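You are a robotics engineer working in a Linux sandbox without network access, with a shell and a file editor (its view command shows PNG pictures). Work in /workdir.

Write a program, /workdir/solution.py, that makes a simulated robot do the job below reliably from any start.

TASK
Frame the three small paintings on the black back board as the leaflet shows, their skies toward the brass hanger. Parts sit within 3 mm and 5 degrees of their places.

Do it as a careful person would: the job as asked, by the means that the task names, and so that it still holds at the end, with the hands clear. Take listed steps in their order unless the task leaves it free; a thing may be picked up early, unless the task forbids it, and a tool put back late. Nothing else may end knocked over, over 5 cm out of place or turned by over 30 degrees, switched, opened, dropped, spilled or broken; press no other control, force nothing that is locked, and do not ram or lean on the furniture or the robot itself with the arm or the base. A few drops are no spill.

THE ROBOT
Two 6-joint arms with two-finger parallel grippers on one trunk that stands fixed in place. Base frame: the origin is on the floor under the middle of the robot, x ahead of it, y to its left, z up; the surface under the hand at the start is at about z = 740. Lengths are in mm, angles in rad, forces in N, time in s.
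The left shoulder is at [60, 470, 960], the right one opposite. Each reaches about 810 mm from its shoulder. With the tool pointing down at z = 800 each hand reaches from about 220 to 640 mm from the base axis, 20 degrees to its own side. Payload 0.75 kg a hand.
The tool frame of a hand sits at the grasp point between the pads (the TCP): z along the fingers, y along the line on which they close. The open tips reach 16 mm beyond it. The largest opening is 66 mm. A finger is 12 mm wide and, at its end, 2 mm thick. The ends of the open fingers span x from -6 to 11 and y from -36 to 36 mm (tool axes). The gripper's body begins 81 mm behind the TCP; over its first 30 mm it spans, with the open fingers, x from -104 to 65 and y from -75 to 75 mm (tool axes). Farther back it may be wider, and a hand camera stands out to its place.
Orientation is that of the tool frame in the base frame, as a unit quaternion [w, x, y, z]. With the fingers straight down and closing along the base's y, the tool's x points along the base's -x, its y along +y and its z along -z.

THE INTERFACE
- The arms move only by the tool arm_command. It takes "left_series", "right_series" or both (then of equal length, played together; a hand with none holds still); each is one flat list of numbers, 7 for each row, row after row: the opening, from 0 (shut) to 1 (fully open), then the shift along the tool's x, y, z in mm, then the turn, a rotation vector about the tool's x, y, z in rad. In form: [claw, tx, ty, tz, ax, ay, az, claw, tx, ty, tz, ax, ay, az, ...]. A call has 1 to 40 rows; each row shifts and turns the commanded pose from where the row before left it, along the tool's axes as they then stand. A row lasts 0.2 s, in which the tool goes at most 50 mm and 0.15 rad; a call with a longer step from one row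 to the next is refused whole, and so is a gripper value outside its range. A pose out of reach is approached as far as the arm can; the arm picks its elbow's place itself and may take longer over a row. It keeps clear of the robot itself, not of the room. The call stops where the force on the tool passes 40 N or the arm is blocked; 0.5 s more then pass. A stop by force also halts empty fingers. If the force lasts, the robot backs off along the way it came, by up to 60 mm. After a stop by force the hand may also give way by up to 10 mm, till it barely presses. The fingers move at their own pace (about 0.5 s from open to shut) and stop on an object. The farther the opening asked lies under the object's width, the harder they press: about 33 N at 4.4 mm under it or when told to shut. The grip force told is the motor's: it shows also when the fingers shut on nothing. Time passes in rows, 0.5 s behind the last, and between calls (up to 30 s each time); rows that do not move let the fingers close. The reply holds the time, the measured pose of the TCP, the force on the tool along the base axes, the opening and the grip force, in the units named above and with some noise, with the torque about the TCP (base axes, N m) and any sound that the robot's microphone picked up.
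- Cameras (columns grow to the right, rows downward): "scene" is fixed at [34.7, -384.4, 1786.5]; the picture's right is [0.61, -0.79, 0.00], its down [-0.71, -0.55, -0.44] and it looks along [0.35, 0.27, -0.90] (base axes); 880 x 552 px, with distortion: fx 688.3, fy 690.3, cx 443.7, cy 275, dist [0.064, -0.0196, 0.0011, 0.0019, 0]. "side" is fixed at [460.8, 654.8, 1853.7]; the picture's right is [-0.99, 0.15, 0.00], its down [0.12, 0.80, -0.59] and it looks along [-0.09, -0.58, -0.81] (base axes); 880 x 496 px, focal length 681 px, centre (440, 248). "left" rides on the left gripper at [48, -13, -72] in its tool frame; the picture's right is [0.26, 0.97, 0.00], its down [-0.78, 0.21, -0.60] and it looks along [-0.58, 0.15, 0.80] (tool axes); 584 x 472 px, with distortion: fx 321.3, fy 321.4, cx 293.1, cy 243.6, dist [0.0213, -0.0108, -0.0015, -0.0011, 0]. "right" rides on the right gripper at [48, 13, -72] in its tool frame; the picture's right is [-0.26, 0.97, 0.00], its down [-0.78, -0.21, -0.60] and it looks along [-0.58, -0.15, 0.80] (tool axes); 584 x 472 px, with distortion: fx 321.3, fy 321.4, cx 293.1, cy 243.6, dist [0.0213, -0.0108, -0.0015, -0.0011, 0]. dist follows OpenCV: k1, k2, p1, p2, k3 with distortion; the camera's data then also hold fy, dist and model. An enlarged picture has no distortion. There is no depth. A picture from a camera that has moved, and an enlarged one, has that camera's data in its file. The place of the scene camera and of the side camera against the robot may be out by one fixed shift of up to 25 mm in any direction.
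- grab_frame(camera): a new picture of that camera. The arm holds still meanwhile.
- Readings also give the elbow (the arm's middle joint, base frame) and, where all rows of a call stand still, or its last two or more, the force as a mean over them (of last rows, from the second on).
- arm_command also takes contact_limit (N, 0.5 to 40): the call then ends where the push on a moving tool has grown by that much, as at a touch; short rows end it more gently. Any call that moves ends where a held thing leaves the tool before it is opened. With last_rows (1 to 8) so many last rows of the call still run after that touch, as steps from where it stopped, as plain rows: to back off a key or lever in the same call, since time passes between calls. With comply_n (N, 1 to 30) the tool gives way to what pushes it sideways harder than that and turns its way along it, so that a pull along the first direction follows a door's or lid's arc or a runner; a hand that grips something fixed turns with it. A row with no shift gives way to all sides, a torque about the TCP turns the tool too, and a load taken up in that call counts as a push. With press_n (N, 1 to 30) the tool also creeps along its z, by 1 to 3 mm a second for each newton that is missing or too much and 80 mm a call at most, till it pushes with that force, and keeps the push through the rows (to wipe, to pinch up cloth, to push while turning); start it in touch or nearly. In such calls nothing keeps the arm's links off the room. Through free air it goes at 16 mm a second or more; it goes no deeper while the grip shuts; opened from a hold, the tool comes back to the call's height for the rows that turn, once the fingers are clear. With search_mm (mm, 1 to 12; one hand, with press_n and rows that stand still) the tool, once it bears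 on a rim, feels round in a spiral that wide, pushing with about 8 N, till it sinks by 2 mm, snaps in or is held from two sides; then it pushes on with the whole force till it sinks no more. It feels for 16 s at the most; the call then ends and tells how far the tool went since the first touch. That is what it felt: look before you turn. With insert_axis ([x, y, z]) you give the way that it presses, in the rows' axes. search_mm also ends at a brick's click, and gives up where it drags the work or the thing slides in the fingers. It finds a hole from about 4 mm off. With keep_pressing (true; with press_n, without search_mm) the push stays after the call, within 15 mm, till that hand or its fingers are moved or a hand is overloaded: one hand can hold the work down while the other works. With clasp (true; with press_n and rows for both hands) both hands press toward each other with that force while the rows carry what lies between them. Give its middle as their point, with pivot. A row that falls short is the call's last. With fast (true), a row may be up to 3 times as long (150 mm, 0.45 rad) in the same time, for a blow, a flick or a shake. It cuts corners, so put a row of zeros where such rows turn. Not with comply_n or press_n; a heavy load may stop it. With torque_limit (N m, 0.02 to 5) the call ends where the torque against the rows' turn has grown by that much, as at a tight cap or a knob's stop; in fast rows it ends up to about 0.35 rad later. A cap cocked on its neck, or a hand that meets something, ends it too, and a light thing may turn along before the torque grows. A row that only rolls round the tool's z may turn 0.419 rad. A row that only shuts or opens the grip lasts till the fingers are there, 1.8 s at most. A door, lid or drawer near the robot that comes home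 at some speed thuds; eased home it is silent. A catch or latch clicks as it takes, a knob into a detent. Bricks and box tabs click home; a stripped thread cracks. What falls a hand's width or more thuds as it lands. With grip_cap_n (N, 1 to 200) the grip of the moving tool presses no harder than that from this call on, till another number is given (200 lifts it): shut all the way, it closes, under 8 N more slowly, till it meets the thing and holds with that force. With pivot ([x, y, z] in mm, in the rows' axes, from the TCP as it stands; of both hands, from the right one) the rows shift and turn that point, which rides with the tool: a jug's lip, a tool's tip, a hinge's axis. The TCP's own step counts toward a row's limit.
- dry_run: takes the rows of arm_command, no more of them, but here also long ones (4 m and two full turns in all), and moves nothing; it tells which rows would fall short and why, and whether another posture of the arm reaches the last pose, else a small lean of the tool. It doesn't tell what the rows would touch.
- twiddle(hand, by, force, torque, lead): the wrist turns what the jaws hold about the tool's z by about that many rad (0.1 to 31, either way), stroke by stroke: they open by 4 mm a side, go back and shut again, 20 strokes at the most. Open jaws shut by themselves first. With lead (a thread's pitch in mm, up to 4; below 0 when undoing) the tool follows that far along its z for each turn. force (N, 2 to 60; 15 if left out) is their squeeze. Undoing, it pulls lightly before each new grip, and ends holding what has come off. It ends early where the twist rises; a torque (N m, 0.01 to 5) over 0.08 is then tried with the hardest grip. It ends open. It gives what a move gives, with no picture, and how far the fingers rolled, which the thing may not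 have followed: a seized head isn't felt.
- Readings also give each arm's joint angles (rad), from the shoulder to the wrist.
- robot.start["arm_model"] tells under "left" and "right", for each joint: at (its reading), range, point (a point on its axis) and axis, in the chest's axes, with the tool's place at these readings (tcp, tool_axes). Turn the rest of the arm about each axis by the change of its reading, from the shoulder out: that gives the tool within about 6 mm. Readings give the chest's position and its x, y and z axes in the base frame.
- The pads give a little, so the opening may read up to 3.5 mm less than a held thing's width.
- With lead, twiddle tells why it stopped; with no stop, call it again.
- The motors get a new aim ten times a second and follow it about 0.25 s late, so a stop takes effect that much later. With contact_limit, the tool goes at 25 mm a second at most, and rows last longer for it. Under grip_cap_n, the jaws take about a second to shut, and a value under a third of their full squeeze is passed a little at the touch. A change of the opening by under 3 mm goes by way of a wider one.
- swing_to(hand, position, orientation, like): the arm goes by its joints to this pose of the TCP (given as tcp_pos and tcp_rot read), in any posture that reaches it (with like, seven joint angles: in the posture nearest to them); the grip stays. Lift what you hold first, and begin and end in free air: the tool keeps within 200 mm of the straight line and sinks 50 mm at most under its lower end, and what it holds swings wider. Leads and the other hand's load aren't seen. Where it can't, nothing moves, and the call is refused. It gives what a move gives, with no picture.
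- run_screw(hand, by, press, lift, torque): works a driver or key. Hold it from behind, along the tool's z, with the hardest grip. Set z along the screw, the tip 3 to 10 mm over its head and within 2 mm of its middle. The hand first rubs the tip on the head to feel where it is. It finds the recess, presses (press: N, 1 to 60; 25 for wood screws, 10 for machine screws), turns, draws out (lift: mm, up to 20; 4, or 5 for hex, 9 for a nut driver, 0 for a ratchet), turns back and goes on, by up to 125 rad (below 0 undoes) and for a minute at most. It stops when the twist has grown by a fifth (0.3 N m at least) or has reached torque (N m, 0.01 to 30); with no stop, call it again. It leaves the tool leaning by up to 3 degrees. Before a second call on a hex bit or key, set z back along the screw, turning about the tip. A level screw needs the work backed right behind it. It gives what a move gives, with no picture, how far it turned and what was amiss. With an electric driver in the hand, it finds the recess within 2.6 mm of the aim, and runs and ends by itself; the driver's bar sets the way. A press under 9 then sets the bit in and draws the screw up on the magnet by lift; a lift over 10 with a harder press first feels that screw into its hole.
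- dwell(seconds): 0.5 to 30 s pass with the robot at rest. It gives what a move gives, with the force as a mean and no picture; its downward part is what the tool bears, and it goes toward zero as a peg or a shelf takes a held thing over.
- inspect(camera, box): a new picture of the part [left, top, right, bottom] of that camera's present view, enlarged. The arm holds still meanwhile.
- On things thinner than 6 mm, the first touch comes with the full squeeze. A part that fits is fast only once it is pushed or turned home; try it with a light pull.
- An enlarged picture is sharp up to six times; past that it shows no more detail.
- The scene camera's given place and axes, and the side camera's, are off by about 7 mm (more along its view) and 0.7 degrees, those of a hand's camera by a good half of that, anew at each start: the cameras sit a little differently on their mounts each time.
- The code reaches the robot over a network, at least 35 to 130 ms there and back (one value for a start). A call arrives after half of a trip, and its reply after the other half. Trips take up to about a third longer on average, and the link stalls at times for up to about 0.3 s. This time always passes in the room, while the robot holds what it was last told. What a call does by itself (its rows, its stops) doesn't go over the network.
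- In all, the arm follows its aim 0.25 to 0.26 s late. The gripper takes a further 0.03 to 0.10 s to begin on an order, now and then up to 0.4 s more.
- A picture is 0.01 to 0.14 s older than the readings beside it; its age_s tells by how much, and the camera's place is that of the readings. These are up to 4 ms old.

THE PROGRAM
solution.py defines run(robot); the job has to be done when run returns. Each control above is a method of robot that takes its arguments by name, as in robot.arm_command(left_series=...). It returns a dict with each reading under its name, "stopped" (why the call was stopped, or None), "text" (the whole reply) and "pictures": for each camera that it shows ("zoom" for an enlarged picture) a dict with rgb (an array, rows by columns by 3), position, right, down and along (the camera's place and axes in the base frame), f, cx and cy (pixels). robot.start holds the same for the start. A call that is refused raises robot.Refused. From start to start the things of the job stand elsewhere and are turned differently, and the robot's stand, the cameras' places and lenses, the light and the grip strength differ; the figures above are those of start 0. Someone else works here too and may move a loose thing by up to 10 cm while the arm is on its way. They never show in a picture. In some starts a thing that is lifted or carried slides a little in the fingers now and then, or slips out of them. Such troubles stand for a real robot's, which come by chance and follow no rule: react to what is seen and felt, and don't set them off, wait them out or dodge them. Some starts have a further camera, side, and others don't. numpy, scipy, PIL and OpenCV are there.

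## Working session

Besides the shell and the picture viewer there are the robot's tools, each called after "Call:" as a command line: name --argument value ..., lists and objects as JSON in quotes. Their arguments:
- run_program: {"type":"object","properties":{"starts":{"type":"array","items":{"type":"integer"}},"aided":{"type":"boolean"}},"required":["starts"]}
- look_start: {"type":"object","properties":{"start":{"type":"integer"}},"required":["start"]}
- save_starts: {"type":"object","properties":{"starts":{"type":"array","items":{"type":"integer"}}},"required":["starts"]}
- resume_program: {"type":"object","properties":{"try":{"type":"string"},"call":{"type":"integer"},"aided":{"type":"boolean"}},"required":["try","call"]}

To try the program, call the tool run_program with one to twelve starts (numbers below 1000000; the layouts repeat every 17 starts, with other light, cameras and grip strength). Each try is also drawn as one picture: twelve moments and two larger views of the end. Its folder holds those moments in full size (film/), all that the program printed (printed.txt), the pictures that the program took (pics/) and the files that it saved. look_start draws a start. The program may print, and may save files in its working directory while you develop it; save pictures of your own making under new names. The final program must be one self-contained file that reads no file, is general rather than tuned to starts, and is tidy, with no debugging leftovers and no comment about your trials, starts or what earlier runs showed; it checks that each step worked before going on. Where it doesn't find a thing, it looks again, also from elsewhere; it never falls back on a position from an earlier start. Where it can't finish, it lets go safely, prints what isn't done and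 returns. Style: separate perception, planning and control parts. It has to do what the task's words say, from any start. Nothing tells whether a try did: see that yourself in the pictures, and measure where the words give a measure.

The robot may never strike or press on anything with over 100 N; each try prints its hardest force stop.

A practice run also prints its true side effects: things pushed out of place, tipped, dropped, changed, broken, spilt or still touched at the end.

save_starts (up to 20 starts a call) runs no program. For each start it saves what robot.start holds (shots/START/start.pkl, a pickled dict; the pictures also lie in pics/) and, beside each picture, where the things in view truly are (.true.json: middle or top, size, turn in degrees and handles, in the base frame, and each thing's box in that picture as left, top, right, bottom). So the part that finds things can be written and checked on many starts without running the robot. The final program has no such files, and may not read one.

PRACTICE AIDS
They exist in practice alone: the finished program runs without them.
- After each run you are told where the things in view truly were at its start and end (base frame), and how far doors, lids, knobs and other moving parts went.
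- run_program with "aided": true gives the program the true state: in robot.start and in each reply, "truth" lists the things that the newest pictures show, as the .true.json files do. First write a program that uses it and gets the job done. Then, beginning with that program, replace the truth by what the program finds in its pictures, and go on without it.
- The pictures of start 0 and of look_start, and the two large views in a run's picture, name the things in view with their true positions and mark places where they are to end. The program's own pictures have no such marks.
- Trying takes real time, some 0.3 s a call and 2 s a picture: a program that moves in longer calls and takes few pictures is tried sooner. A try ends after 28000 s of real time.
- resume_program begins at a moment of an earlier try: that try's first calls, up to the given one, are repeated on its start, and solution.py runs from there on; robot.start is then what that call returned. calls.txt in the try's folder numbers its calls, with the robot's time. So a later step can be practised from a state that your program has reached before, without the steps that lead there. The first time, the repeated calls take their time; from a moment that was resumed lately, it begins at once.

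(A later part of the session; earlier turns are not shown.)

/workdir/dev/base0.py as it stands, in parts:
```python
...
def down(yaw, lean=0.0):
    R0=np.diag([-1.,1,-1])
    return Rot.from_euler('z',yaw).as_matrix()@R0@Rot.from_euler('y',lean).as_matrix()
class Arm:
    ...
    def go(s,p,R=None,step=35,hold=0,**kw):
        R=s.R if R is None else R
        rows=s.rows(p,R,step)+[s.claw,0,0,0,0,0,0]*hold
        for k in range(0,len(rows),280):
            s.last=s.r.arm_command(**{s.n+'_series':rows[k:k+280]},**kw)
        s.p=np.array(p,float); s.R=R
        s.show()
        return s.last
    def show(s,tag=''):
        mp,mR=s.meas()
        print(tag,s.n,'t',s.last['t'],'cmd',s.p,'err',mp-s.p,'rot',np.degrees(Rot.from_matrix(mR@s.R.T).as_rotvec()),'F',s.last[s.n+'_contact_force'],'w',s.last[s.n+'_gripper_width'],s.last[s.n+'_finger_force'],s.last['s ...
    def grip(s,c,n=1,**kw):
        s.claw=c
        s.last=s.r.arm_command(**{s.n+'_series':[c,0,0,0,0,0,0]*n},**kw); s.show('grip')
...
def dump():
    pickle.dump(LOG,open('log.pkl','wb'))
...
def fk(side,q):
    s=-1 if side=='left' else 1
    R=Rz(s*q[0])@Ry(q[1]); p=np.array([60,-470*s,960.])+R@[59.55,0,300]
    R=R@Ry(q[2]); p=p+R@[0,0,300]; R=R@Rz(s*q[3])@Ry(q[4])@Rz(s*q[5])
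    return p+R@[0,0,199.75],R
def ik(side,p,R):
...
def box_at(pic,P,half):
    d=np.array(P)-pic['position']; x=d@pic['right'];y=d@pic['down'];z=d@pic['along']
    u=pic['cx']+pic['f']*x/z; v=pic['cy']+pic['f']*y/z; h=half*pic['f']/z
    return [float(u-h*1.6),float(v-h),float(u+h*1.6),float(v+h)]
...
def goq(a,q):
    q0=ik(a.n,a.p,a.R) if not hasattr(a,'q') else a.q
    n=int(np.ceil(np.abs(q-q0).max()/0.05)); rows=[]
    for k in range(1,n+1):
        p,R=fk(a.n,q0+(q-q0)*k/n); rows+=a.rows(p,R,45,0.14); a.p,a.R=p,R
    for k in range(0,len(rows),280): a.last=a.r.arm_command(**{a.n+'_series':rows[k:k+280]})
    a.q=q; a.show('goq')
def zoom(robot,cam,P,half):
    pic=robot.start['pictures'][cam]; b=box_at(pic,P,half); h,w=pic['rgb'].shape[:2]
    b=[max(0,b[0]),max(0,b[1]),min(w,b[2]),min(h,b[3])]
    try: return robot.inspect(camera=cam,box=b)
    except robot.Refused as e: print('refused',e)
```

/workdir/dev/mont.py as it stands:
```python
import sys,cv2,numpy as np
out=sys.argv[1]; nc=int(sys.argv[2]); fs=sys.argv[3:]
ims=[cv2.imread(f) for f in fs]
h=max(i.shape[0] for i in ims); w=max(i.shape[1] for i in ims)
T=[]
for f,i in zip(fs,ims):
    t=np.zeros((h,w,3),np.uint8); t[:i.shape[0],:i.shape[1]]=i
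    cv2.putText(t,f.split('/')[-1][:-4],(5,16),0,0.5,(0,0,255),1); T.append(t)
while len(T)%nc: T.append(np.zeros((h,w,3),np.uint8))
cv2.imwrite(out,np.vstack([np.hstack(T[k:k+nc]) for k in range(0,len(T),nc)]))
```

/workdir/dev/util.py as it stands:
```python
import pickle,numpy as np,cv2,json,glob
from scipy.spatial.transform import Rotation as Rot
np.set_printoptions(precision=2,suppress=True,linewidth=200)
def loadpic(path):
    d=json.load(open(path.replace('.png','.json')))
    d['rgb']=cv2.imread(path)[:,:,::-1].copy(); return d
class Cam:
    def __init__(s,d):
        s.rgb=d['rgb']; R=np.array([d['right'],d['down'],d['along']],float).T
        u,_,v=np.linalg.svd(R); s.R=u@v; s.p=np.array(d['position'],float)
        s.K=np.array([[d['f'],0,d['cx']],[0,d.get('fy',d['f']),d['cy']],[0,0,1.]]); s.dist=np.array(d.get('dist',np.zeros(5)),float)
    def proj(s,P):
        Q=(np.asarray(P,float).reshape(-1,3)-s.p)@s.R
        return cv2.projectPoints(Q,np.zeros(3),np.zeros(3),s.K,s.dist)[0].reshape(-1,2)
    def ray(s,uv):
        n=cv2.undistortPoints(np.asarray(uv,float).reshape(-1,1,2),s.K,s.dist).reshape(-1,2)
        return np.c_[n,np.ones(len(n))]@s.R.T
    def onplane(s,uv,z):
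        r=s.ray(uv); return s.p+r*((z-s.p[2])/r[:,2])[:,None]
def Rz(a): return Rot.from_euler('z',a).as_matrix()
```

View /workdir/v/a.png

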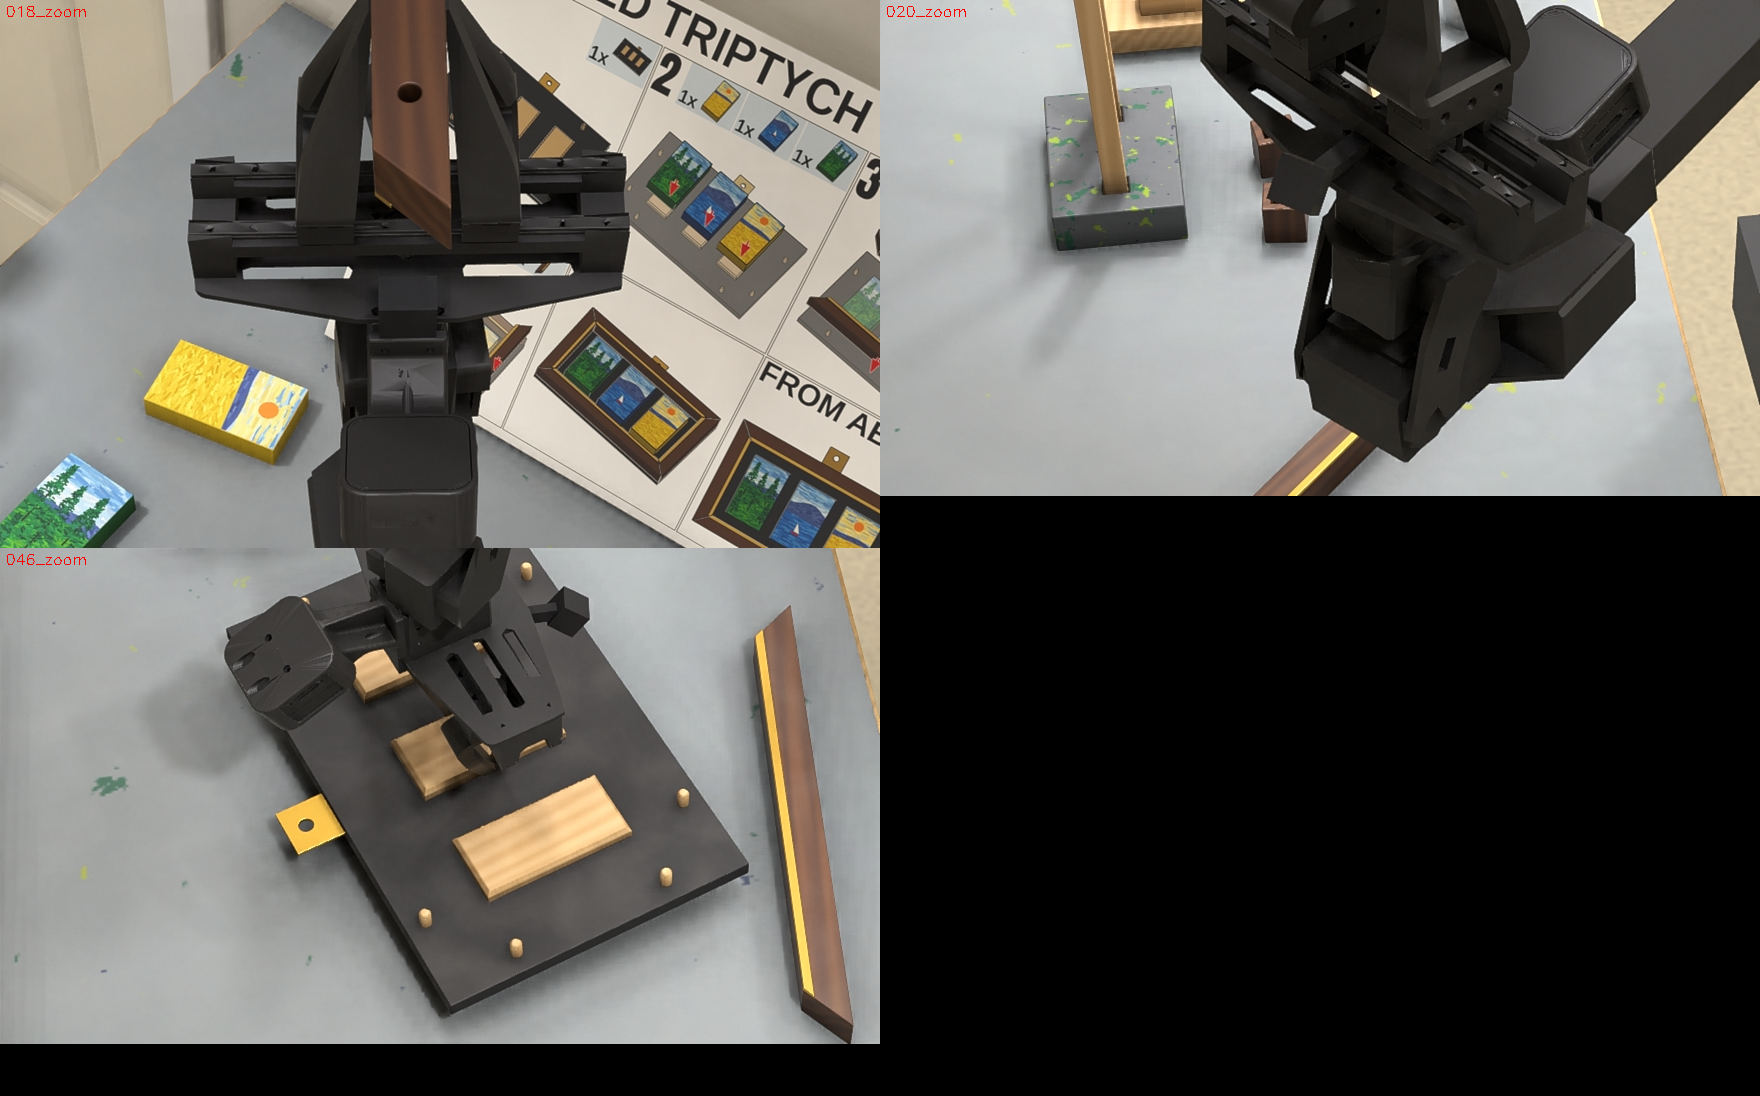

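View /workdir/v/b.png

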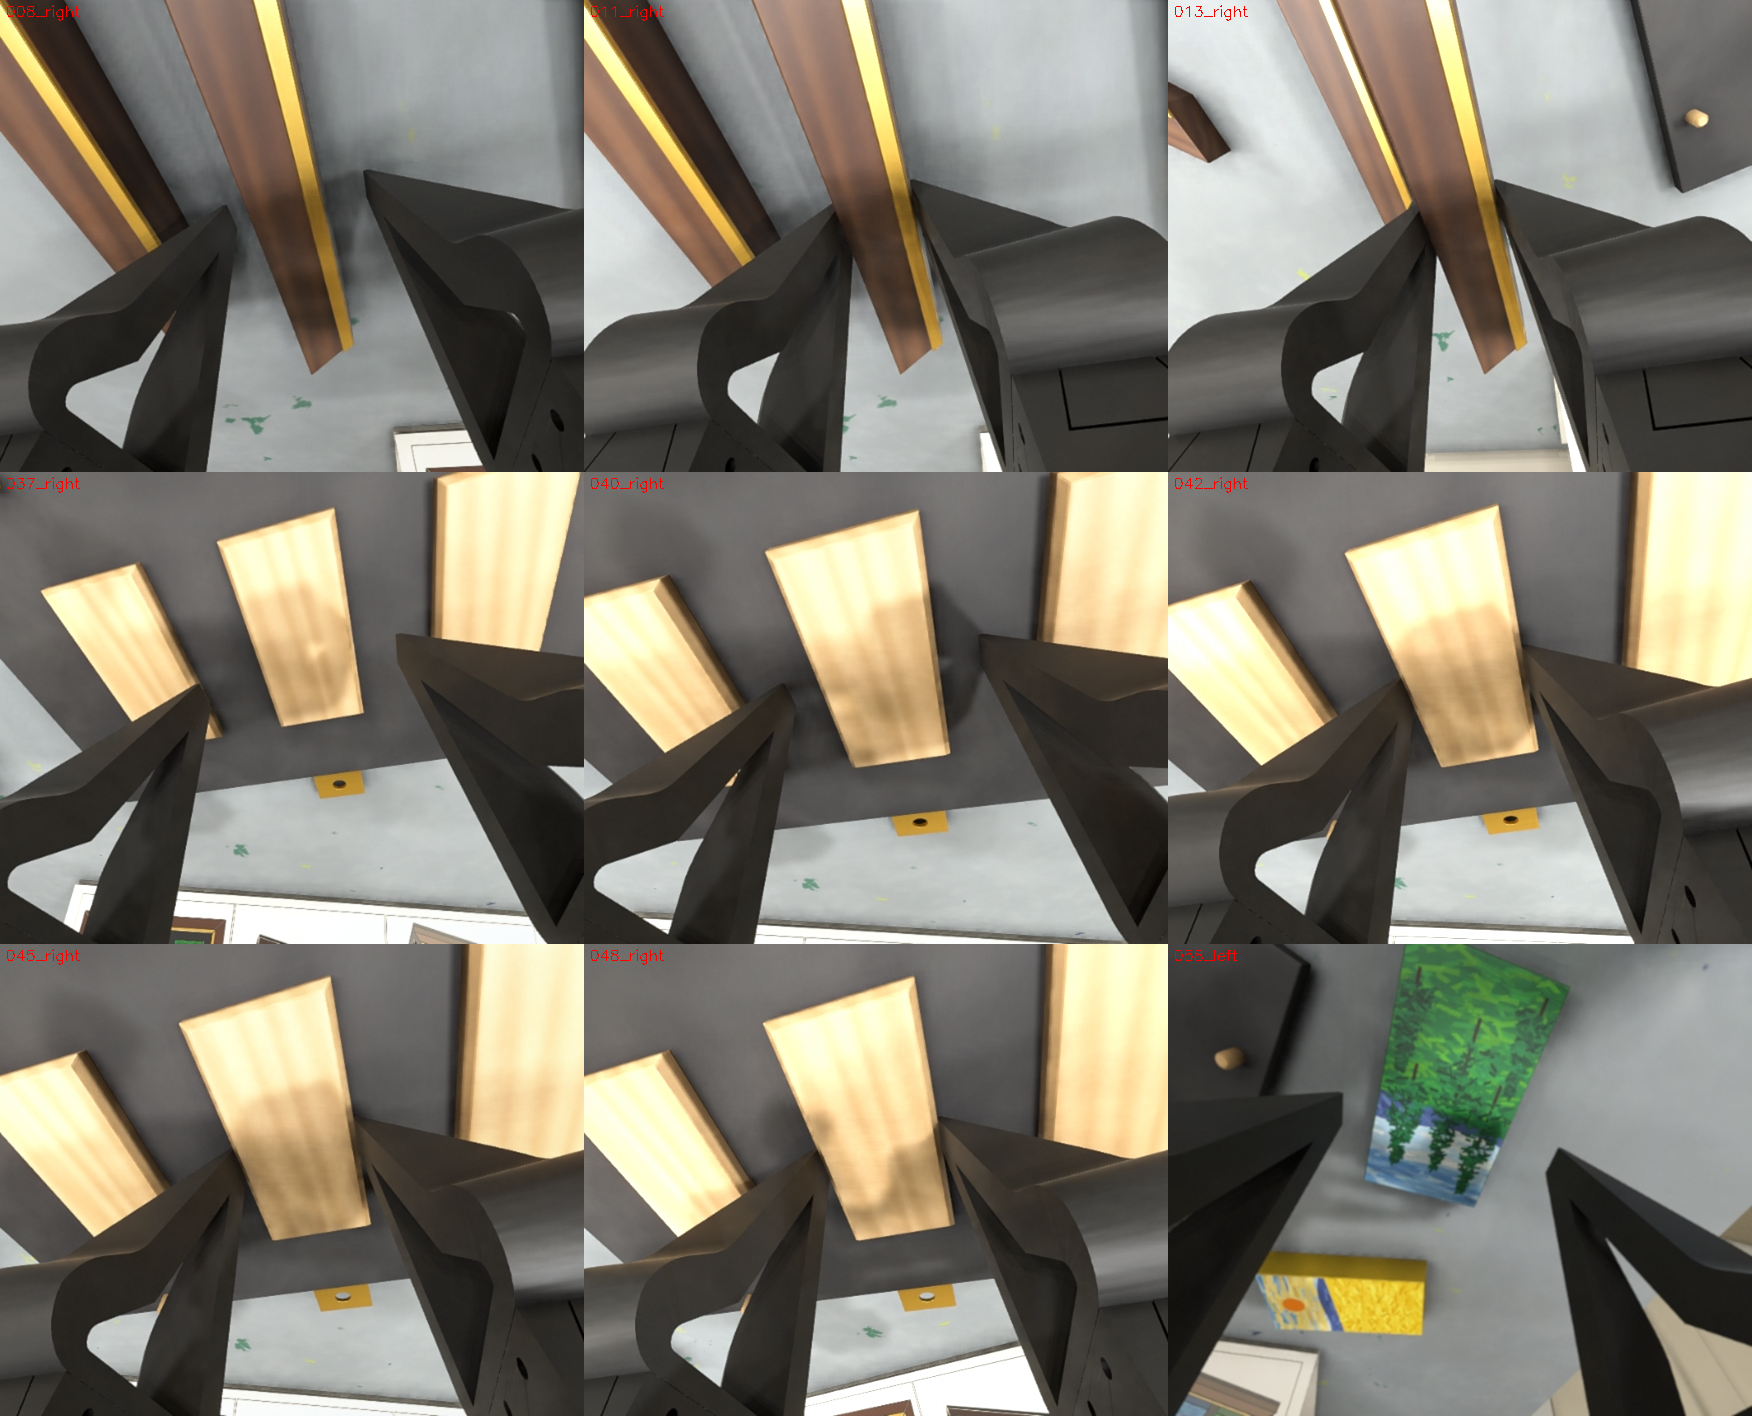

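```bash
mkdir -p /workdir/src; cd /workdir
cat > src/00_head.py <<'E'
"""Frame the triptych: three paintings onto the back board, then the long and the short mouldings.

Sections: geometry and shapes, kinematics, perception, planning, control, the job.
Lengths are in mm and angles in rad. Poses are 4 x 4 matrices in the base frame unless named otherwise.
"""
import itertools

import cv2
import numpy as np
from scipy.ndimage import gaussian_filter1d, maximum_filter1d
from scipy.spatial.transform import Rotation

deg = np.radians


# ======================================================================================================
# Geometry
# ======================================================================================================

def rot(axis, angle):
    c, s = np.cos(angle), np.sin(angle)
    i, j = {"x": (1, 2), "y": (2, 0), "z": (0, 1)}[axis]
    matrix = np.eye(3)
    matrix[i, i], matrix[i, j], matrix[j, i], matrix[j, j] = c, -s, s, c
    return matrix


def pose(position=(0, 0, 0), rotation=None):
    matrix = np.eye(4)
    matrix[:3, 3] = position
    if rotation is not None:
        matrix[:3, :3] = rotation
    return matrix


def flat_pose(x, y, z, yaw):
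    return pose((x, y, z), rot("z", yaw))


def inverse(matrix):
    return pose(-matrix[:3, :3].T @ matrix[:3, 3], matrix[:3, :3].T)


def apply(matrix, points):
    return np.asarray(points, float) @ matrix[:3, :3].T + matrix[:3, 3]


def yaw_of(matrix):
    return np.arctan2(matrix[1, 0] - matrix[0, 1], matrix[0, 0] + matrix[1, 1])


def tilt_of(matrix):
    return np.arccos(np.clip(matrix[2, 2], -1, 1))


def wrap(angle):
    return (angle + np.pi) % (2 * np.pi) - np.pi


def nudged(matrix, step):
    """The pose moved by step = (shift, rotation vector), both along its own axes."""
    return matrix @ pose(step[:3], Rotation.from_rotvec(step[3:]).as_matrix())


def difference(start, end):
    """The step that nudges start into end."""
    relative = inverse(start) @ end
    return np.r_[relative[:3, 3], Rotation.from_matrix(relative[:3, :3]).as_rotvec()]


def raised(matrix, height):
    return pose((0, 0, height)) @ matrix


def rectangle(x0, x1, y0, y1):
    return np.array([(x0, y0), (x1, y0), (x1, y1), (x0, y1)], float)


def ring(outline, z):
    return np.c_[outline, np.full(len(outline), float(z))]

E
cat > src/10_shapes.py <<'E'

class Solid:
    """A convex solid through stacked rings of corners, with the colours that its faces roughly show."""

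    def __init__(self, rings, top, side=None, paint=None):
        rings = np.array(rings, float)
        levels, count = rings.shape[:2]
        faces = [rings[0], rings[-1]]
        faces += [rings[[k, k, k + 1, k + 1], [i, (i + 1) % count, (i + 1) % count, i]]
                  for k in range(levels - 1) for i in range(count)]
        centres = np.array([face.mean(0) for face in faces])
        normals = np.array([np.cross(face, np.roll(face, -1, 0)).sum(0) for face in faces])
        normals /= np.linalg.norm(normals, axis=1, keepdims=True)
        self.corners = rings.reshape(-1, 3)
        normals *= np.sign(((centres - self.corners.mean(0)) * normals).sum(1))[:, None]
        self.normals, self.offsets = normals, (normals * centres).sum(1)
        lit = np.clip(normals[:, 2:], 0, 1)
        self.colours = lit * np.array(top) + (1 - lit) * np.array(0.5 * np.array(top) if side is None else side)
        self.paint = paint
        edges, self.edge_faces = [], []
        for k, i in itertools.product(range(levels), range(count)):
            edges.append(rings[k, [i, (i + 1) % count]])
            self.edge_faces.append((2 + (k - 1) * count + i if k else 0, 2 + k * count + i if k < levels - 1 else 1))
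            if k < levels - 1:
                edges.append(rings[[k, k + 1], i])
                self.edge_faces.append((2 + k * count + (i - 1) % count, 2 + k * count + i))
        self.edges, self.edge_faces = np.array(edges), np.array(self.edge_faces)

    def cast(self, origin, rays):
        """Distance along each ray to the solid (inf for a miss) and the face that it enters."""
        slope = rays @ self.normals.T
        slope[np.abs(slope) < 1e-9] = 1e-9
        distance = (self.offsets - self.normals @ origin) / slope
        entering = np.where(slope < 0, distance, -np.inf)
        face = entering.argmax(1)
        near = entering[np.arange(len(rays)), face]
        hit = (near > 0) & (near < np.where(slope > 0, distance, np.inf).min(1))
        return np.where(hit, near, np.inf), face

    def colour_at(self, faces, points):
        colours = self.colours[faces]
        if self.paint is not None:
            colours = np.where((faces == 1)[:, None], self.paint(points), colours)
        return colours

E
cat > src/30_edges.py <<'E'

# ======================================================================================================
# Perception: pictures and the fitting of shapes to their edges
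# ======================================================================================================

class Picture:
    """A picture with its camera. Pixel coordinates are those of the camera without its distortion."""

    def __init__(self, data, gains=(1, 1, 1)):
        self.raw = np.asarray(data["rgb"])
        self.rgb = self.raw.astype(np.float32) * np.float32(gains)
        self.height, self.width = self.raw.shape[:2]
        self.focal = np.array([data["f"], data.get("fy", data["f"])], float)
        self.centre = np.array([data["cx"], data["cy"]], float)
        self.distortion = np.array(data.get("dist", np.zeros(5)), float)
        axes = Rotation.from_matrix(np.array([data["right"], data["down"], data["along"]], float).T)
        self.told = pose(data["position"], axes.as_matrix())

    def project(self, points):
        return points[..., :2] / np.maximum(points[..., 2:], 1e-3) * self.focal + self.centre

    def rays(self, pixels):
        return np.c_[(pixels - self.centre) / self.focal, np.ones(len(pixels))]

    def distort(self, pixels):
        k1, k2, p1, p2, k3 = self.distortion
        x, y = np.moveaxis(np.clip((pixels - self.centre) / self.focal, -1.6, 1.6), -1, 0)
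        r2 = x * x + y * y
        radial = 1 + r2 * (k1 + r2 * (k2 + r2 * k3))
        bent = np.stack([x * radial + 2 * p1 * x * y + p2 * (r2 + 2 * x * x),
                         y * radial + p1 * (r2 + 2 * y * y) + 2 * p2 * x * y], -1)
        return bent * self.focal + self.centre

    def contains(self, pixels, margin=0.0):
        x, y = np.moveaxis(self.distort(pixels), -1, 0)
        return (x > margin) & (x < self.width - margin) & (y > margin) & (y < self.height - margin)

    def sample(self, pixels):
        """Colours at an array of pixels with two or more leading axes."""
        grid = (self.distort(pixels) - 0.5).astype(np.float32).reshape(pixels.shape[0], -1, 2)
        colours = cv2.remap(self.rgb, grid, None, cv2.INTER_LINEAR, borderMode=cv2.BORDER_REPLICATE)
        return colours.reshape(pixels.shape[:-1] + (3,))


class Body:
    """Solids at a pose in a camera's frame."""

    def __init__(self, solids, at):
        self.solids, self.at = solids, at


def cast_rays(bodies, rays):
    """For each ray from the camera: depth, body, solid, face and expected colour of what it meets first."""
    depth = np.full(len(rays), np.inf)
    owner = np.full((len(rays), 3), -1)
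    colour = np.tile(np.array(TABLE_COLOUR, float), (len(rays), 1))
    for b, body in enumerate(bodies):
        origin, local = inverse(body.at)[:3, 3], rays @ body.at[:3, :3]
        for s, solid in enumerate(body.solids):
            distance, face = solid.cast(origin, local)
            nearer = np.flatnonzero(distance < depth)
            if len(nearer):
                depth[nearer] = distance[nearer]
                owner[nearer] = np.c_[np.full((len(nearer), 2), (b, s)), face[nearer]]
                colour[nearer] = solid.colour_at(face[nearer], origin + local[nearer] * distance[nearer, None])
    return depth, owner, colour


def edge_points(picture, body, spacing):
    """Points along the body's edges that face the camera: place, direction, length in px, solid and faces."""
    eye = inverse(body.at)[:3, 3]
    found = []
    for s, solid in enumerate(body.solids):
        facing = solid.normals @ eye > solid.offsets
        chosen = facing[solid.edge_faces].any(1)
        for edge, faces in zip(solid.edges[chosen], solid.edge_faces[chosen]):
            ends = apply(body.at, edge)
            if ends[:, 2].max() < 20:
                continue
            span = np.array([0.0, 1.0])
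            if ends[:, 2].min() < 20:
                span[ends[:, 2].argmin()] = (20 - ends[0, 2]) / (ends[1, 2] - ends[0, 2])
                ends = ends[0] + span[:, None] * (ends[1] - ends[0])
            chord = np.diff(picture.project(ends), axis=0)[0]
            length = np.hypot(*chord)
            if length < 1.5:
                continue
            count = int(np.ceil(length / spacing))
            along = (np.arange(count) + 0.5) / count
            along = along * ends[0, 2] / (along * ends[0, 2] + (1 - along) * ends[1, 2])
            points = edge[0] + (span[0] + along * (span[1] - span[0]))[:, None] * (edge[1] - edge[0])
            found.append(np.c_[points, np.tile([*chord / length, length / count, s, *faces], (count, 1))])
    table = np.concatenate(found) if found else np.zeros((0, 9))
    return table[picture.contains(picture.project(apply(body.at, table[:, :3])), 4)]


def colour_metric(colours):
    """Colour differences with their grey part weakened, since shadows change that part most."""
    return colours - 0.5 * colours.mean(-1, keepdims=True)


class EdgeSamples:
    """The visible edge points of some bodies, and how well the picture shows each one at an offset across it."""

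    STEP = 0.5

    def __init__(self, picture, bodies, wanted, reach, spacing=8.0):
        tables = [edge_points(picture, bodies[b], spacing) for b in wanted]
        table = np.concatenate(tables)
        body = np.repeat(wanted, [len(t) for t in tables])
        points = np.concatenate([apply(bodies[b].at, t[:, :3]) for b, t in zip(wanted, tables)])
        pixels, normal = picture.project(points), table[:, [4, 3]] * (1, -1)
        probes = pixels[:, None] + normal[:, None] * np.array([-2.5, -0.4, 0.4, 2.5])[:, None]
        depth, owner, colour = cast_rays(bodies, picture.rays(probes.reshape(-1, 2)))
        depth, owner, colour = depth.reshape(-1, 4), owner.reshape(-1, 4, 3), colour.reshape(-1, 4, 3)
        same_body = owner[..., 0] == body[:, None]
        own = same_body & (owner[..., 1] == table[:, 6:7]) & (owner[..., 2:] == table[:, None, 7:9]).any(-1)
        hidden = ~same_body & (depth < points[:, 2:] - 3)
        expected = colour_metric(colour[:, 2] - colour[:, 1])
        wide = colour_metric(colour[:, 3] - colour[:, 0])
        contrast = np.linalg.norm(expected, axis=1)
        keep = own[:, 1:3].any(1) & ~hidden.any(1) & (contrast > 14)
        keep &= (expected * wide).sum(1) > 0.3 * contrast ** 2
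        blurred = np.linalg.norm(wide - expected, axis=1)[keep] / contrast[keep]
        self.body, self.local, self.points = body[keep], table[keep, :3], points[keep]
        self.pixels, self.normal, self.solid = pixels[keep], normal[keep], table[keep, 6].astype(int)
        self.faces = table[keep, 7:9].astype(int)
        self.weight = table[keep, 5] / spacing / (1 + (3 * blurred) ** 2)
        self.offsets = np.arange(-reach, reach + 0.01, self.STEP)
        self.match = self.slope = np.zeros((0, len(self.offsets)))
        if keep.any():
            self._measure(picture, table[keep, 3:5] * table[keep, 5:6], expected[keep], contrast[keep])

    def _measure(self, picture, chord, expected, contrast):
        across = self.pixels[:, None] + self.normal[:, None] * self.offsets[:, None]
        taps = across[:, :, None] + chord[:, None, None] * np.linspace(-0.4, 0.4, 5)[:, None]
        profile = colour_metric(picture.sample(taps).mean(2))
        change = 4.0 * gaussian_filter1d(profile, 0.9 / self.STEP, axis=1, order=1, mode="nearest") / self.STEP
        self.slope = (change * (expected / contrast[:, None])[:, None]).sum(-1) * picture.contains(across, 1.5)
        likeness = np.clip(self.slope / (np.linalg.norm(change, axis=-1) + 1e-6), 0, 1) ** 3
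        strength = np.clip(self.slope - 4, 0, None) / (0.5 * contrast[:, None])
        peak = np.zeros(self.slope.shape, bool)
        peak[:, 1:-1] = (self.slope[:, 1:-1] >= self.slope[:, :-2]) & (self.slope[:, 1:-1] > self.slope[:, 2:])
        self.match = peak * likeness * np.tanh(strength)

    def peaks(self, count=4):
        """Offsets and qualities of the best few edges that the picture shows across each point."""
        index = np.argsort(-self.match, axis=1)[:, :count]
        rows = np.arange(len(index))[:, None]
        inner = np.clip(index, 1, len(self.offsets) - 2)
        before, at, after = (self.slope[rows, inner + k] for k in (-1, 0, 1))
        fine = np.clip(0.5 * (before - after) / np.minimum(before - 2 * at + after, -1e-6), -0.5, 0.5)
        return self.offsets[inner] + fine * self.STEP, self.match[rows, index]

    def sensitivity(self, picture, frame):
        """How far each point moves across its edge, in px, per unit step of the given frame."""
        scale = self.normal * picture.focal / self.points[:, 2:]
        push = np.c_[scale, -(scale * self.points[:, :2]).sum(1) / self.points[:, 2]] @ frame[:3, :3]
        return np.c_[push, np.cross(apply(inverse(frame), self.points), push)]


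class Fit:
    """A fitted pose in the camera's frame, its information matrix and the share of edges that agree."""

    def __init__(self, at, information, support, count, samples=None):
        self.at, self.information, self.support, self.count = at, information, support, count
        self.samples = samples


def search_step(samples, jacobian, mean, covariance, reach):
    """The likeliest step by sampling: rounds of candidates, each drawn around the best of the round before."""
    generator = np.random.default_rng(0)
    rows = np.arange(len(jacobian))
    root, prior = np.linalg.cholesky(covariance), np.linalg.inv(covariance)
    elite, scale = mean[None], 1.0
    for width in np.geomspace(max(reach / 5, 1.5), 1.0, 5):
        score = gaussian_filter1d(maximum_filter1d(samples.match, int(2 * width) | 1, axis=1), 2 * width, axis=1)
        score = np.pad(score * samples.weight[:, None], ((0, 0), (1, 1)))
        noise = generator.standard_normal((1500, len(mean))) @ root.T
        steps = np.r_[elite, elite[generator.integers(len(elite), size=len(noise))] + scale * noise]
        index = np.clip(np.rint((steps @ jacobian.T + reach) / samples.STEP).astype(int) + 1, 0, score.shape[1] - 1)
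        total = score[rows, index].sum(1) - 0.25 * (((steps - mean) @ prior) * (steps - mean)).sum(1)
        elite, scale = steps[np.argsort(-total)[:25]], scale * 0.5
    return elite[0]


def refine_step(samples, jacobian, mean, covariance, step, widths):
    """Robust least squares from a starting step, with soft choices between the edges near each point."""
    offsets, quality = samples.peaks()
    prior = np.linalg.inv(covariance)
    for width in np.repeat(widths, 3):
        miss = offsets - (jacobian @ step)[:, None]
        share = quality * np.exp(-0.5 * (miss / width) ** 2)
        share /= share.sum(1, keepdims=True) + 0.08
        weight = samples.weight / max(width, 1.2) ** 2
        information = (jacobian * (weight * share.sum(1))[:, None]).T @ jacobian
        pull = jacobian.T @ (weight * (share * miss).sum(1)) + prior @ (mean - step)
        step = step + np.linalg.solve(information + prior, pull)
    miss = offsets - (jacobian @ step)[:, None]
    samples.agrees = ((np.abs(miss) < 1.5) & (quality > 0.2)).any(1)
    samples.found = offsets[np.arange(len(miss)), (quality * np.exp(-0.5 * miss ** 2)).argmax(1)]
    return step, information


def fit_bodies(picture, bodies, wanted, frame, covariance, spacing=8.0):
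    """Move the wanted bodies, as one with the given frame, onto their edges in the picture.

    The covariance is that of a step of the frame before the picture is known. The bodies stay where they fit.
    """
    carried = [inverse(frame) @ bodies[b].at for b in wanted]
    current, reach = frame, 8.0
    for stage in range(4):
        samples = EdgeSamples(picture, bodies, wanted, reach, spacing)
        if len(samples.points) < 6:
            return Fit(frame, np.zeros((6, 6)), 0.0, 0.0)
        jacobian, mean = samples.sensitivity(picture, current), difference(current, frame)
        if stage == 0:
            reach = float(np.clip(np.ceil(2.5 * np.sqrt(np.percentile(
                ((jacobian @ covariance) * jacobian).sum(1), 75))) + 3, 6, 60))
            samples = EdgeSamples(picture, bodies, wanted, reach, spacing)
        start = search_step(samples, jacobian, mean, covariance, reach) if stage == 0 else np.zeros(6)
        step, information = refine_step(samples, jacobian, mean, covariance, start,
                                        ((2.5, 1.5), (2.5, 1.5, 1.0), (1.5, 1.0), (1.0, 0.7))[stage])
        current, reach = nudged(current, step), 8.0 if stage == 0 else 5.0
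        for b, relative in zip(wanted, carried):
            bodies[b].at = current @ relative
    count = float(samples.weight @ samples.agrees)
    return Fit(current, information, count / samples.weight.sum(), count, samples)

E
cat > dev/geo.py <<'E'
# parametric shapes for calibration
import sys; sys.path.insert(0,'/workdir/dev')
exec(''.join(open(f'/workdir/src/{n}.py').read() for n in ('00_head','10_shapes','30_edges')))
from util import loadpic
import pickle
np.set_printoptions(precision=2,suppress=True,linewidth=200)
TABLE_COLOUR=(150,152,152)
G=dict(L=133,W=84,T=9,bw=19.4,bl=40.4,bh=5,bc=2,bch=2,pitch=70,px=86,py=73,qx=122,qy=42,pr=3,pt=1.8,ps=18.5,ph=21,hw=14,hl=110,hz0=1,hz1=3,
       mw=11,mh=20,ml=83.5,g0=5.5,g1=10.5,gh=21.5,ge=0.5, fxp=6,fxm=-6,fz=16,ft=2,fy0=0,sxp=17,sxm=-21,sy0=2,sy1=20)
def board(g):
    R=rectangle(-g['L'],g['L'],-g['W'],g['W']); S=[Solid([ring(R,0),ring(R,g['T'])],(70,68,68),(30,30,30))]
    H=rectangle(-g['hw'],g['hw'],g['W'],g['hl']); S.append(Solid([ring(H,g['hz0']),ring(H,g['hz1'])],(190,145,50)))
    for x in (-g['pitch'],0,g['pitch']):
        a=rectangle(x-g['bw'],x+g['bw'],-g['bl'],g['bl']); c=g['bc']; b=rectangle(x-g['bw']+c,x+g['bw']-c,-g['bl']+c,g['bl']-c)
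        S.append(Solid([ring(a,g['T']),ring(a,g['T']+g['bh']),ring(b,g['T']+g['bh']+g['bch'])],(235,190,135),(150,110,70)))
    u=np.array([(np.cos(a),np.sin(a)) for a in np.arange(10)*np.pi/5])*1.03
    for sx,sy in itertools.product((-1,1),(-1,1)):
        for c in ((sx*g['px'],sy*g['py']),(sx*g['qx'],sy*g['qy'])):
            S.append(Solid([ring(c+u*g['pr'],g['T']),ring(c+u*g['pr'],g['ps']),ring(c+u*g['pt'],g['ph'])],(215,170,120),(190,145,100)))
    return S
def moulding(g,half=None):
    h=g['ml'] if half is None else half; w=g['mw']
    def trap(y0,y1,e=0): return np.array([(-h+e+(y0+w),y0),(h-e-(y0+w),y0),(h-e-(y1+w),y1),(-h+e+(y1+w),y1)])
    a=trap(-w,w); b=trap(g['g0'],g['g1'],g['ge'])
    return [Solid([ring(a,0),ring(a,g['mh'])],(115,80,65),(50,35,28)),Solid([ring(b,g['mh']),ring(b,g['gh'])],(240,200,85),(150,110,35))]
def fingers(g,width):
    S=[]
    for s in (1,-1):
        tip=rectangle(g['fxm'],g['fxp'],g['fy0'],g['fy0']+g['ft']); sh=rectangle(g['sxm'],g['sxp'],g['sy0'],g['sy1'])
        S.append(Solid([ring((tip+(0,width/2))*(1,s),g['fz']),ring((sh+(0,width/2))*(1,s),-35)],(35,35,33),(35,35,33)))
    return S
def draw(pic,bodies,fits=(),scale=1,wire=True):
    im=cv2.resize(pic.raw[:,:,::-1].copy(),None,fx=scale,fy=scale,interpolation=cv2.INTER_CUBIC)
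    P=lambda p:tuple(int(v) for v in np.rint((pic.distort(np.array(p))*scale-0.5)*16))
    if wire:
      for b in bodies:
        t=edge_points(pic,b,3)
        for p in pic.project(apply(b.at,t[:,:3])): cv2.circle(im,P(p),4,(255,255,0),-1,cv2.LINE_AA,4)
    for f in fits:
        s=f.samples
        if s is None: continue
        for p,n,o,a in zip(s.pixels,s.normal,s.found,s.agrees):
            cv2.circle(im,P(p+n*o*a),20,(0,255,0) if a else (0,0,255),-1,cv2.LINE_AA,4)
    return im
def diag(t,r): return np.diag(np.r_[np.ones(3)*t,np.ones(3)*np.radians(r)]**2)
def tile(ims,nc):
    h=max(i.shape[0] for i in ims); w=max(i.shape[1] for i in ims); T=[]
    for i in ims:
        t=np.zeros((h,w,3),np.uint8); t[:i.shape[0],:i.shape[1]]=i; T.append(t)
    while len(T)%nc: T.append(np.zeros((h,w,3),np.uint8))
    return np.vstack([np.hstack(T[k:k+nc]) for k in range(0,len(T),nc)])
E
cat > dev/g2.py <<'E'
from geo import *
import time
B=flat_pose(433,-134,740,deg(-70))@pose((0,-13,0))
MOUNT=pose((48.2,12.9,-72.8),Rotation.from_rotvec([-0.4477,-0.5824,1.7598]).as_matrix())
ims=[];D=[]
for f in ['003_start0/pics/005_zoom','003_start0/pics/006_zoom','003_start0/pics/009_right','003_start0/pics/011_right','003_start0/pics/014_right','003_start0/pics/025_right','003_start0/pics/027_right','006_start0/pics/037_right']:
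    pic=Picture(loadpic(f'../runs/{f}.png')); cam=pic.told
    if 'right' in f: 
        tool=cam@inverse(MOUNT); tool=pose(tool[:3,3]+[-4,0,3],Rotation.from_rotvec(deg([-2,-1,8])).as_matrix()@tool[:3,:3]); cam=tool@MOUNT
    bodies=[Body(board(G),inverse(cam)@B)]
    if 'right' in f: bodies.append(Body(fingers(G,66),inverse(MOUNT)))
    t=time.time(); fit=fit_bodies(pic,bodies,[0],bodies[0].at,diag(12 if 'zoom' in f else 6,1.5))
    print(f,fit.support,fit.count,time.time()-t)
    ims.append(draw(pic,bodies,[fit],wire=False)); D.append((f,fit.at))
pickle.dump(D,open('g2.pkl','wb'))
cv2.imwrite('../v/a.png',tile(ims[2:],3))
E
cd dev; python3 g2.py
```

```text
003_start0/pics/005_zoom 0.9380143389324315 662.4780445884638 0.4040343761444092
003_start0/pics/006_zoom 0.9097002146487395 358.81602851764734 0.21015024185180664
003_start0/pics/009_right 0.8836710679319248 169.59468110460048 0.12244391441345215
003_start0/pics/011_right 0.893920530516636 257.57007046271667 0.15135645866394043
003_start0/pics/014_right 0.8356463430777025 283.8344679628175 0.17264604568481445
003_start0/pics/025_right 0.8137580109064284 244.25312995413543 0.1219022274017334
003_start0/pics/027_right 0.9441164270367763 108.25061194357518 0.09419083595275879
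006_start0/pics/037_right 0.6750429276825552 246.13281689863416 0.18313980102539062
```

View /workdir/v/a.png

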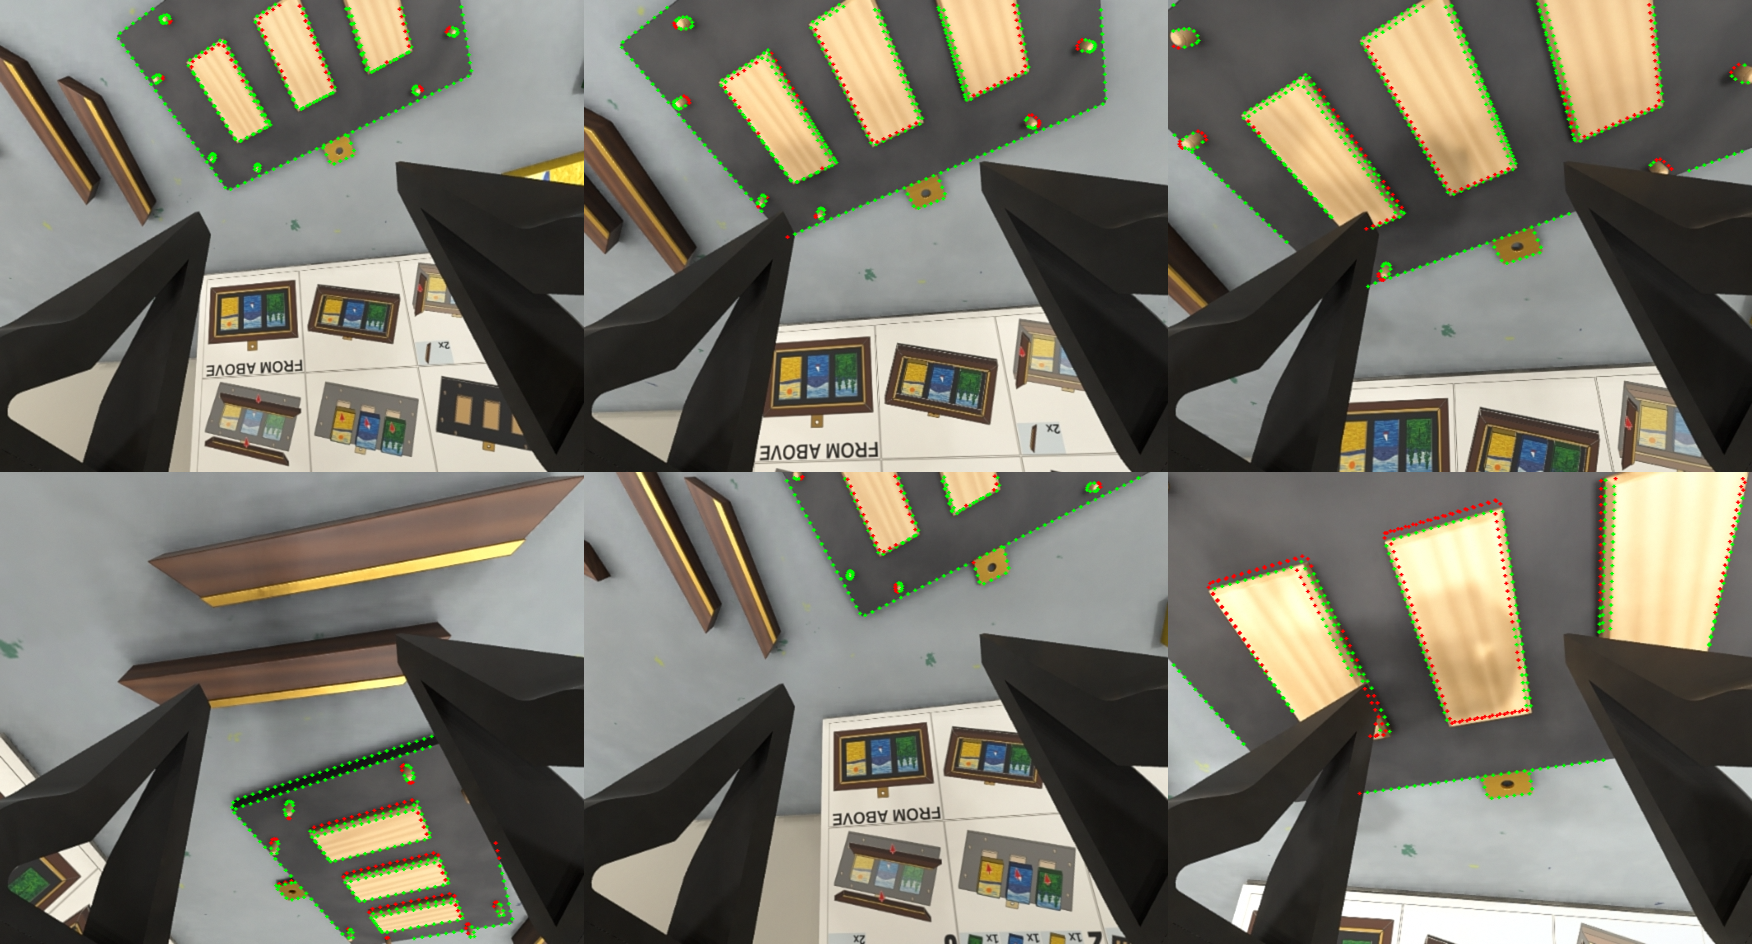

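```bash
cd /workdir; cat dev/base0.py > solution.py; cat >> solution.py <<'E'
LO=np.array([-3,-1.7,0.3,-1.5,0.15,-2.9]); HI=np.array([3,1.18,3,1.5,2.1,2.9])
def ok(side,p,R):
    q=ik(side,p,R); return np.all(q>LO) and np.all(q<HI) and np.linalg.norm(fk(side,q)[0]-p)<0.1
def run(robot):
    A={'left':Arm(robot,'left'),'right':Arm(robot,'right')}
    keep('start',robot.start)
    T=robot.start['truth']; b=[t for t in T if 'board' in t['name']][0]; B=np.array(b['centre'])
    rng=np.random.default_rng(int(B[0]))
    for n,a in A.items():
        s=1 if n=='left' else -1
        goq(a,ik(n,np.array([330,480*s,1000.]),down(0))); del a.q
    keep('scene',robot.grab_frame(camera='scene'))
    keep('sz',zoom(robot,'scene',B,130))
    if 'side' in robot.start['pictures']: keep('sz',zoom(robot,'side',B,110))
    for t in T:
        if 'short' in t['name'] or 'long' in t['name']: keep('mz',(t,zoom(robot,'scene',t['centre'],t['size'][0]*0.5)))
    for n,a in A.items():
        s=1 if n=='left' else -1
        goq(a,ik(n,np.array([480,330*s,860.]),down(0,0.35))); del a.q
        for c in (0.0,0.33,0.6,0.82,1):
            a.grip(c,3); keep('f',(n,a.last,robot.grab_frame(camera=n)))
        for k in range(22):
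            for it in range(5000):
                p=np.r_[B[:2]+rng.uniform(-170,170,2),rng.uniform(800,900)]; R=down(rng.uniform(-np.pi,np.pi),rng.uniform(-0.45,0.45))
                if p[0]>600 or p[0]<300 or not ok(n,p,R): continue
                cam=p+R@[48,0,-72]; v=B-cam; v/=np.linalg.norm(v)
                if v@(R@[-0.35,0,0.94])<0.9: continue
                q0=ik(n,a.p,a.R); q1=ik(n,p,R)
                if np.abs(q1-q0).max()<2.2 and min(fk(n,q0+(q1-q0)*u)[0][2] for u in np.linspace(0,1,9))>795: break
            else: continue
            goq(a,q1); del a.q
            a.go(a.p,hold=1)
            keep('h',(n,a.last,(a.p.copy(),a.R.copy()),robot.grab_frame(camera=n)))
            if k%3==0:
                for j in range(2):
                    p=a.p+rng.normal(size=3)*5+[0,0,5]; R=Rot.from_rotvec(rng.normal(size=3)*0.03).as_matrix()@a.R
                    if ok(n,p,R):
                        a.go(p,R,hold=1); keep('h2',(n,a.last,(a.p.copy(),a.R.copy()),robot.grab_frame(camera=n)))
        a.go(a.p+[-20,20*s,60])
        goq(a,ik(n,np.array([330,480*s,1000.]),down(0))); del a.q
    dump()
    print('.'*2500)
E
```

```text
(no output)
```

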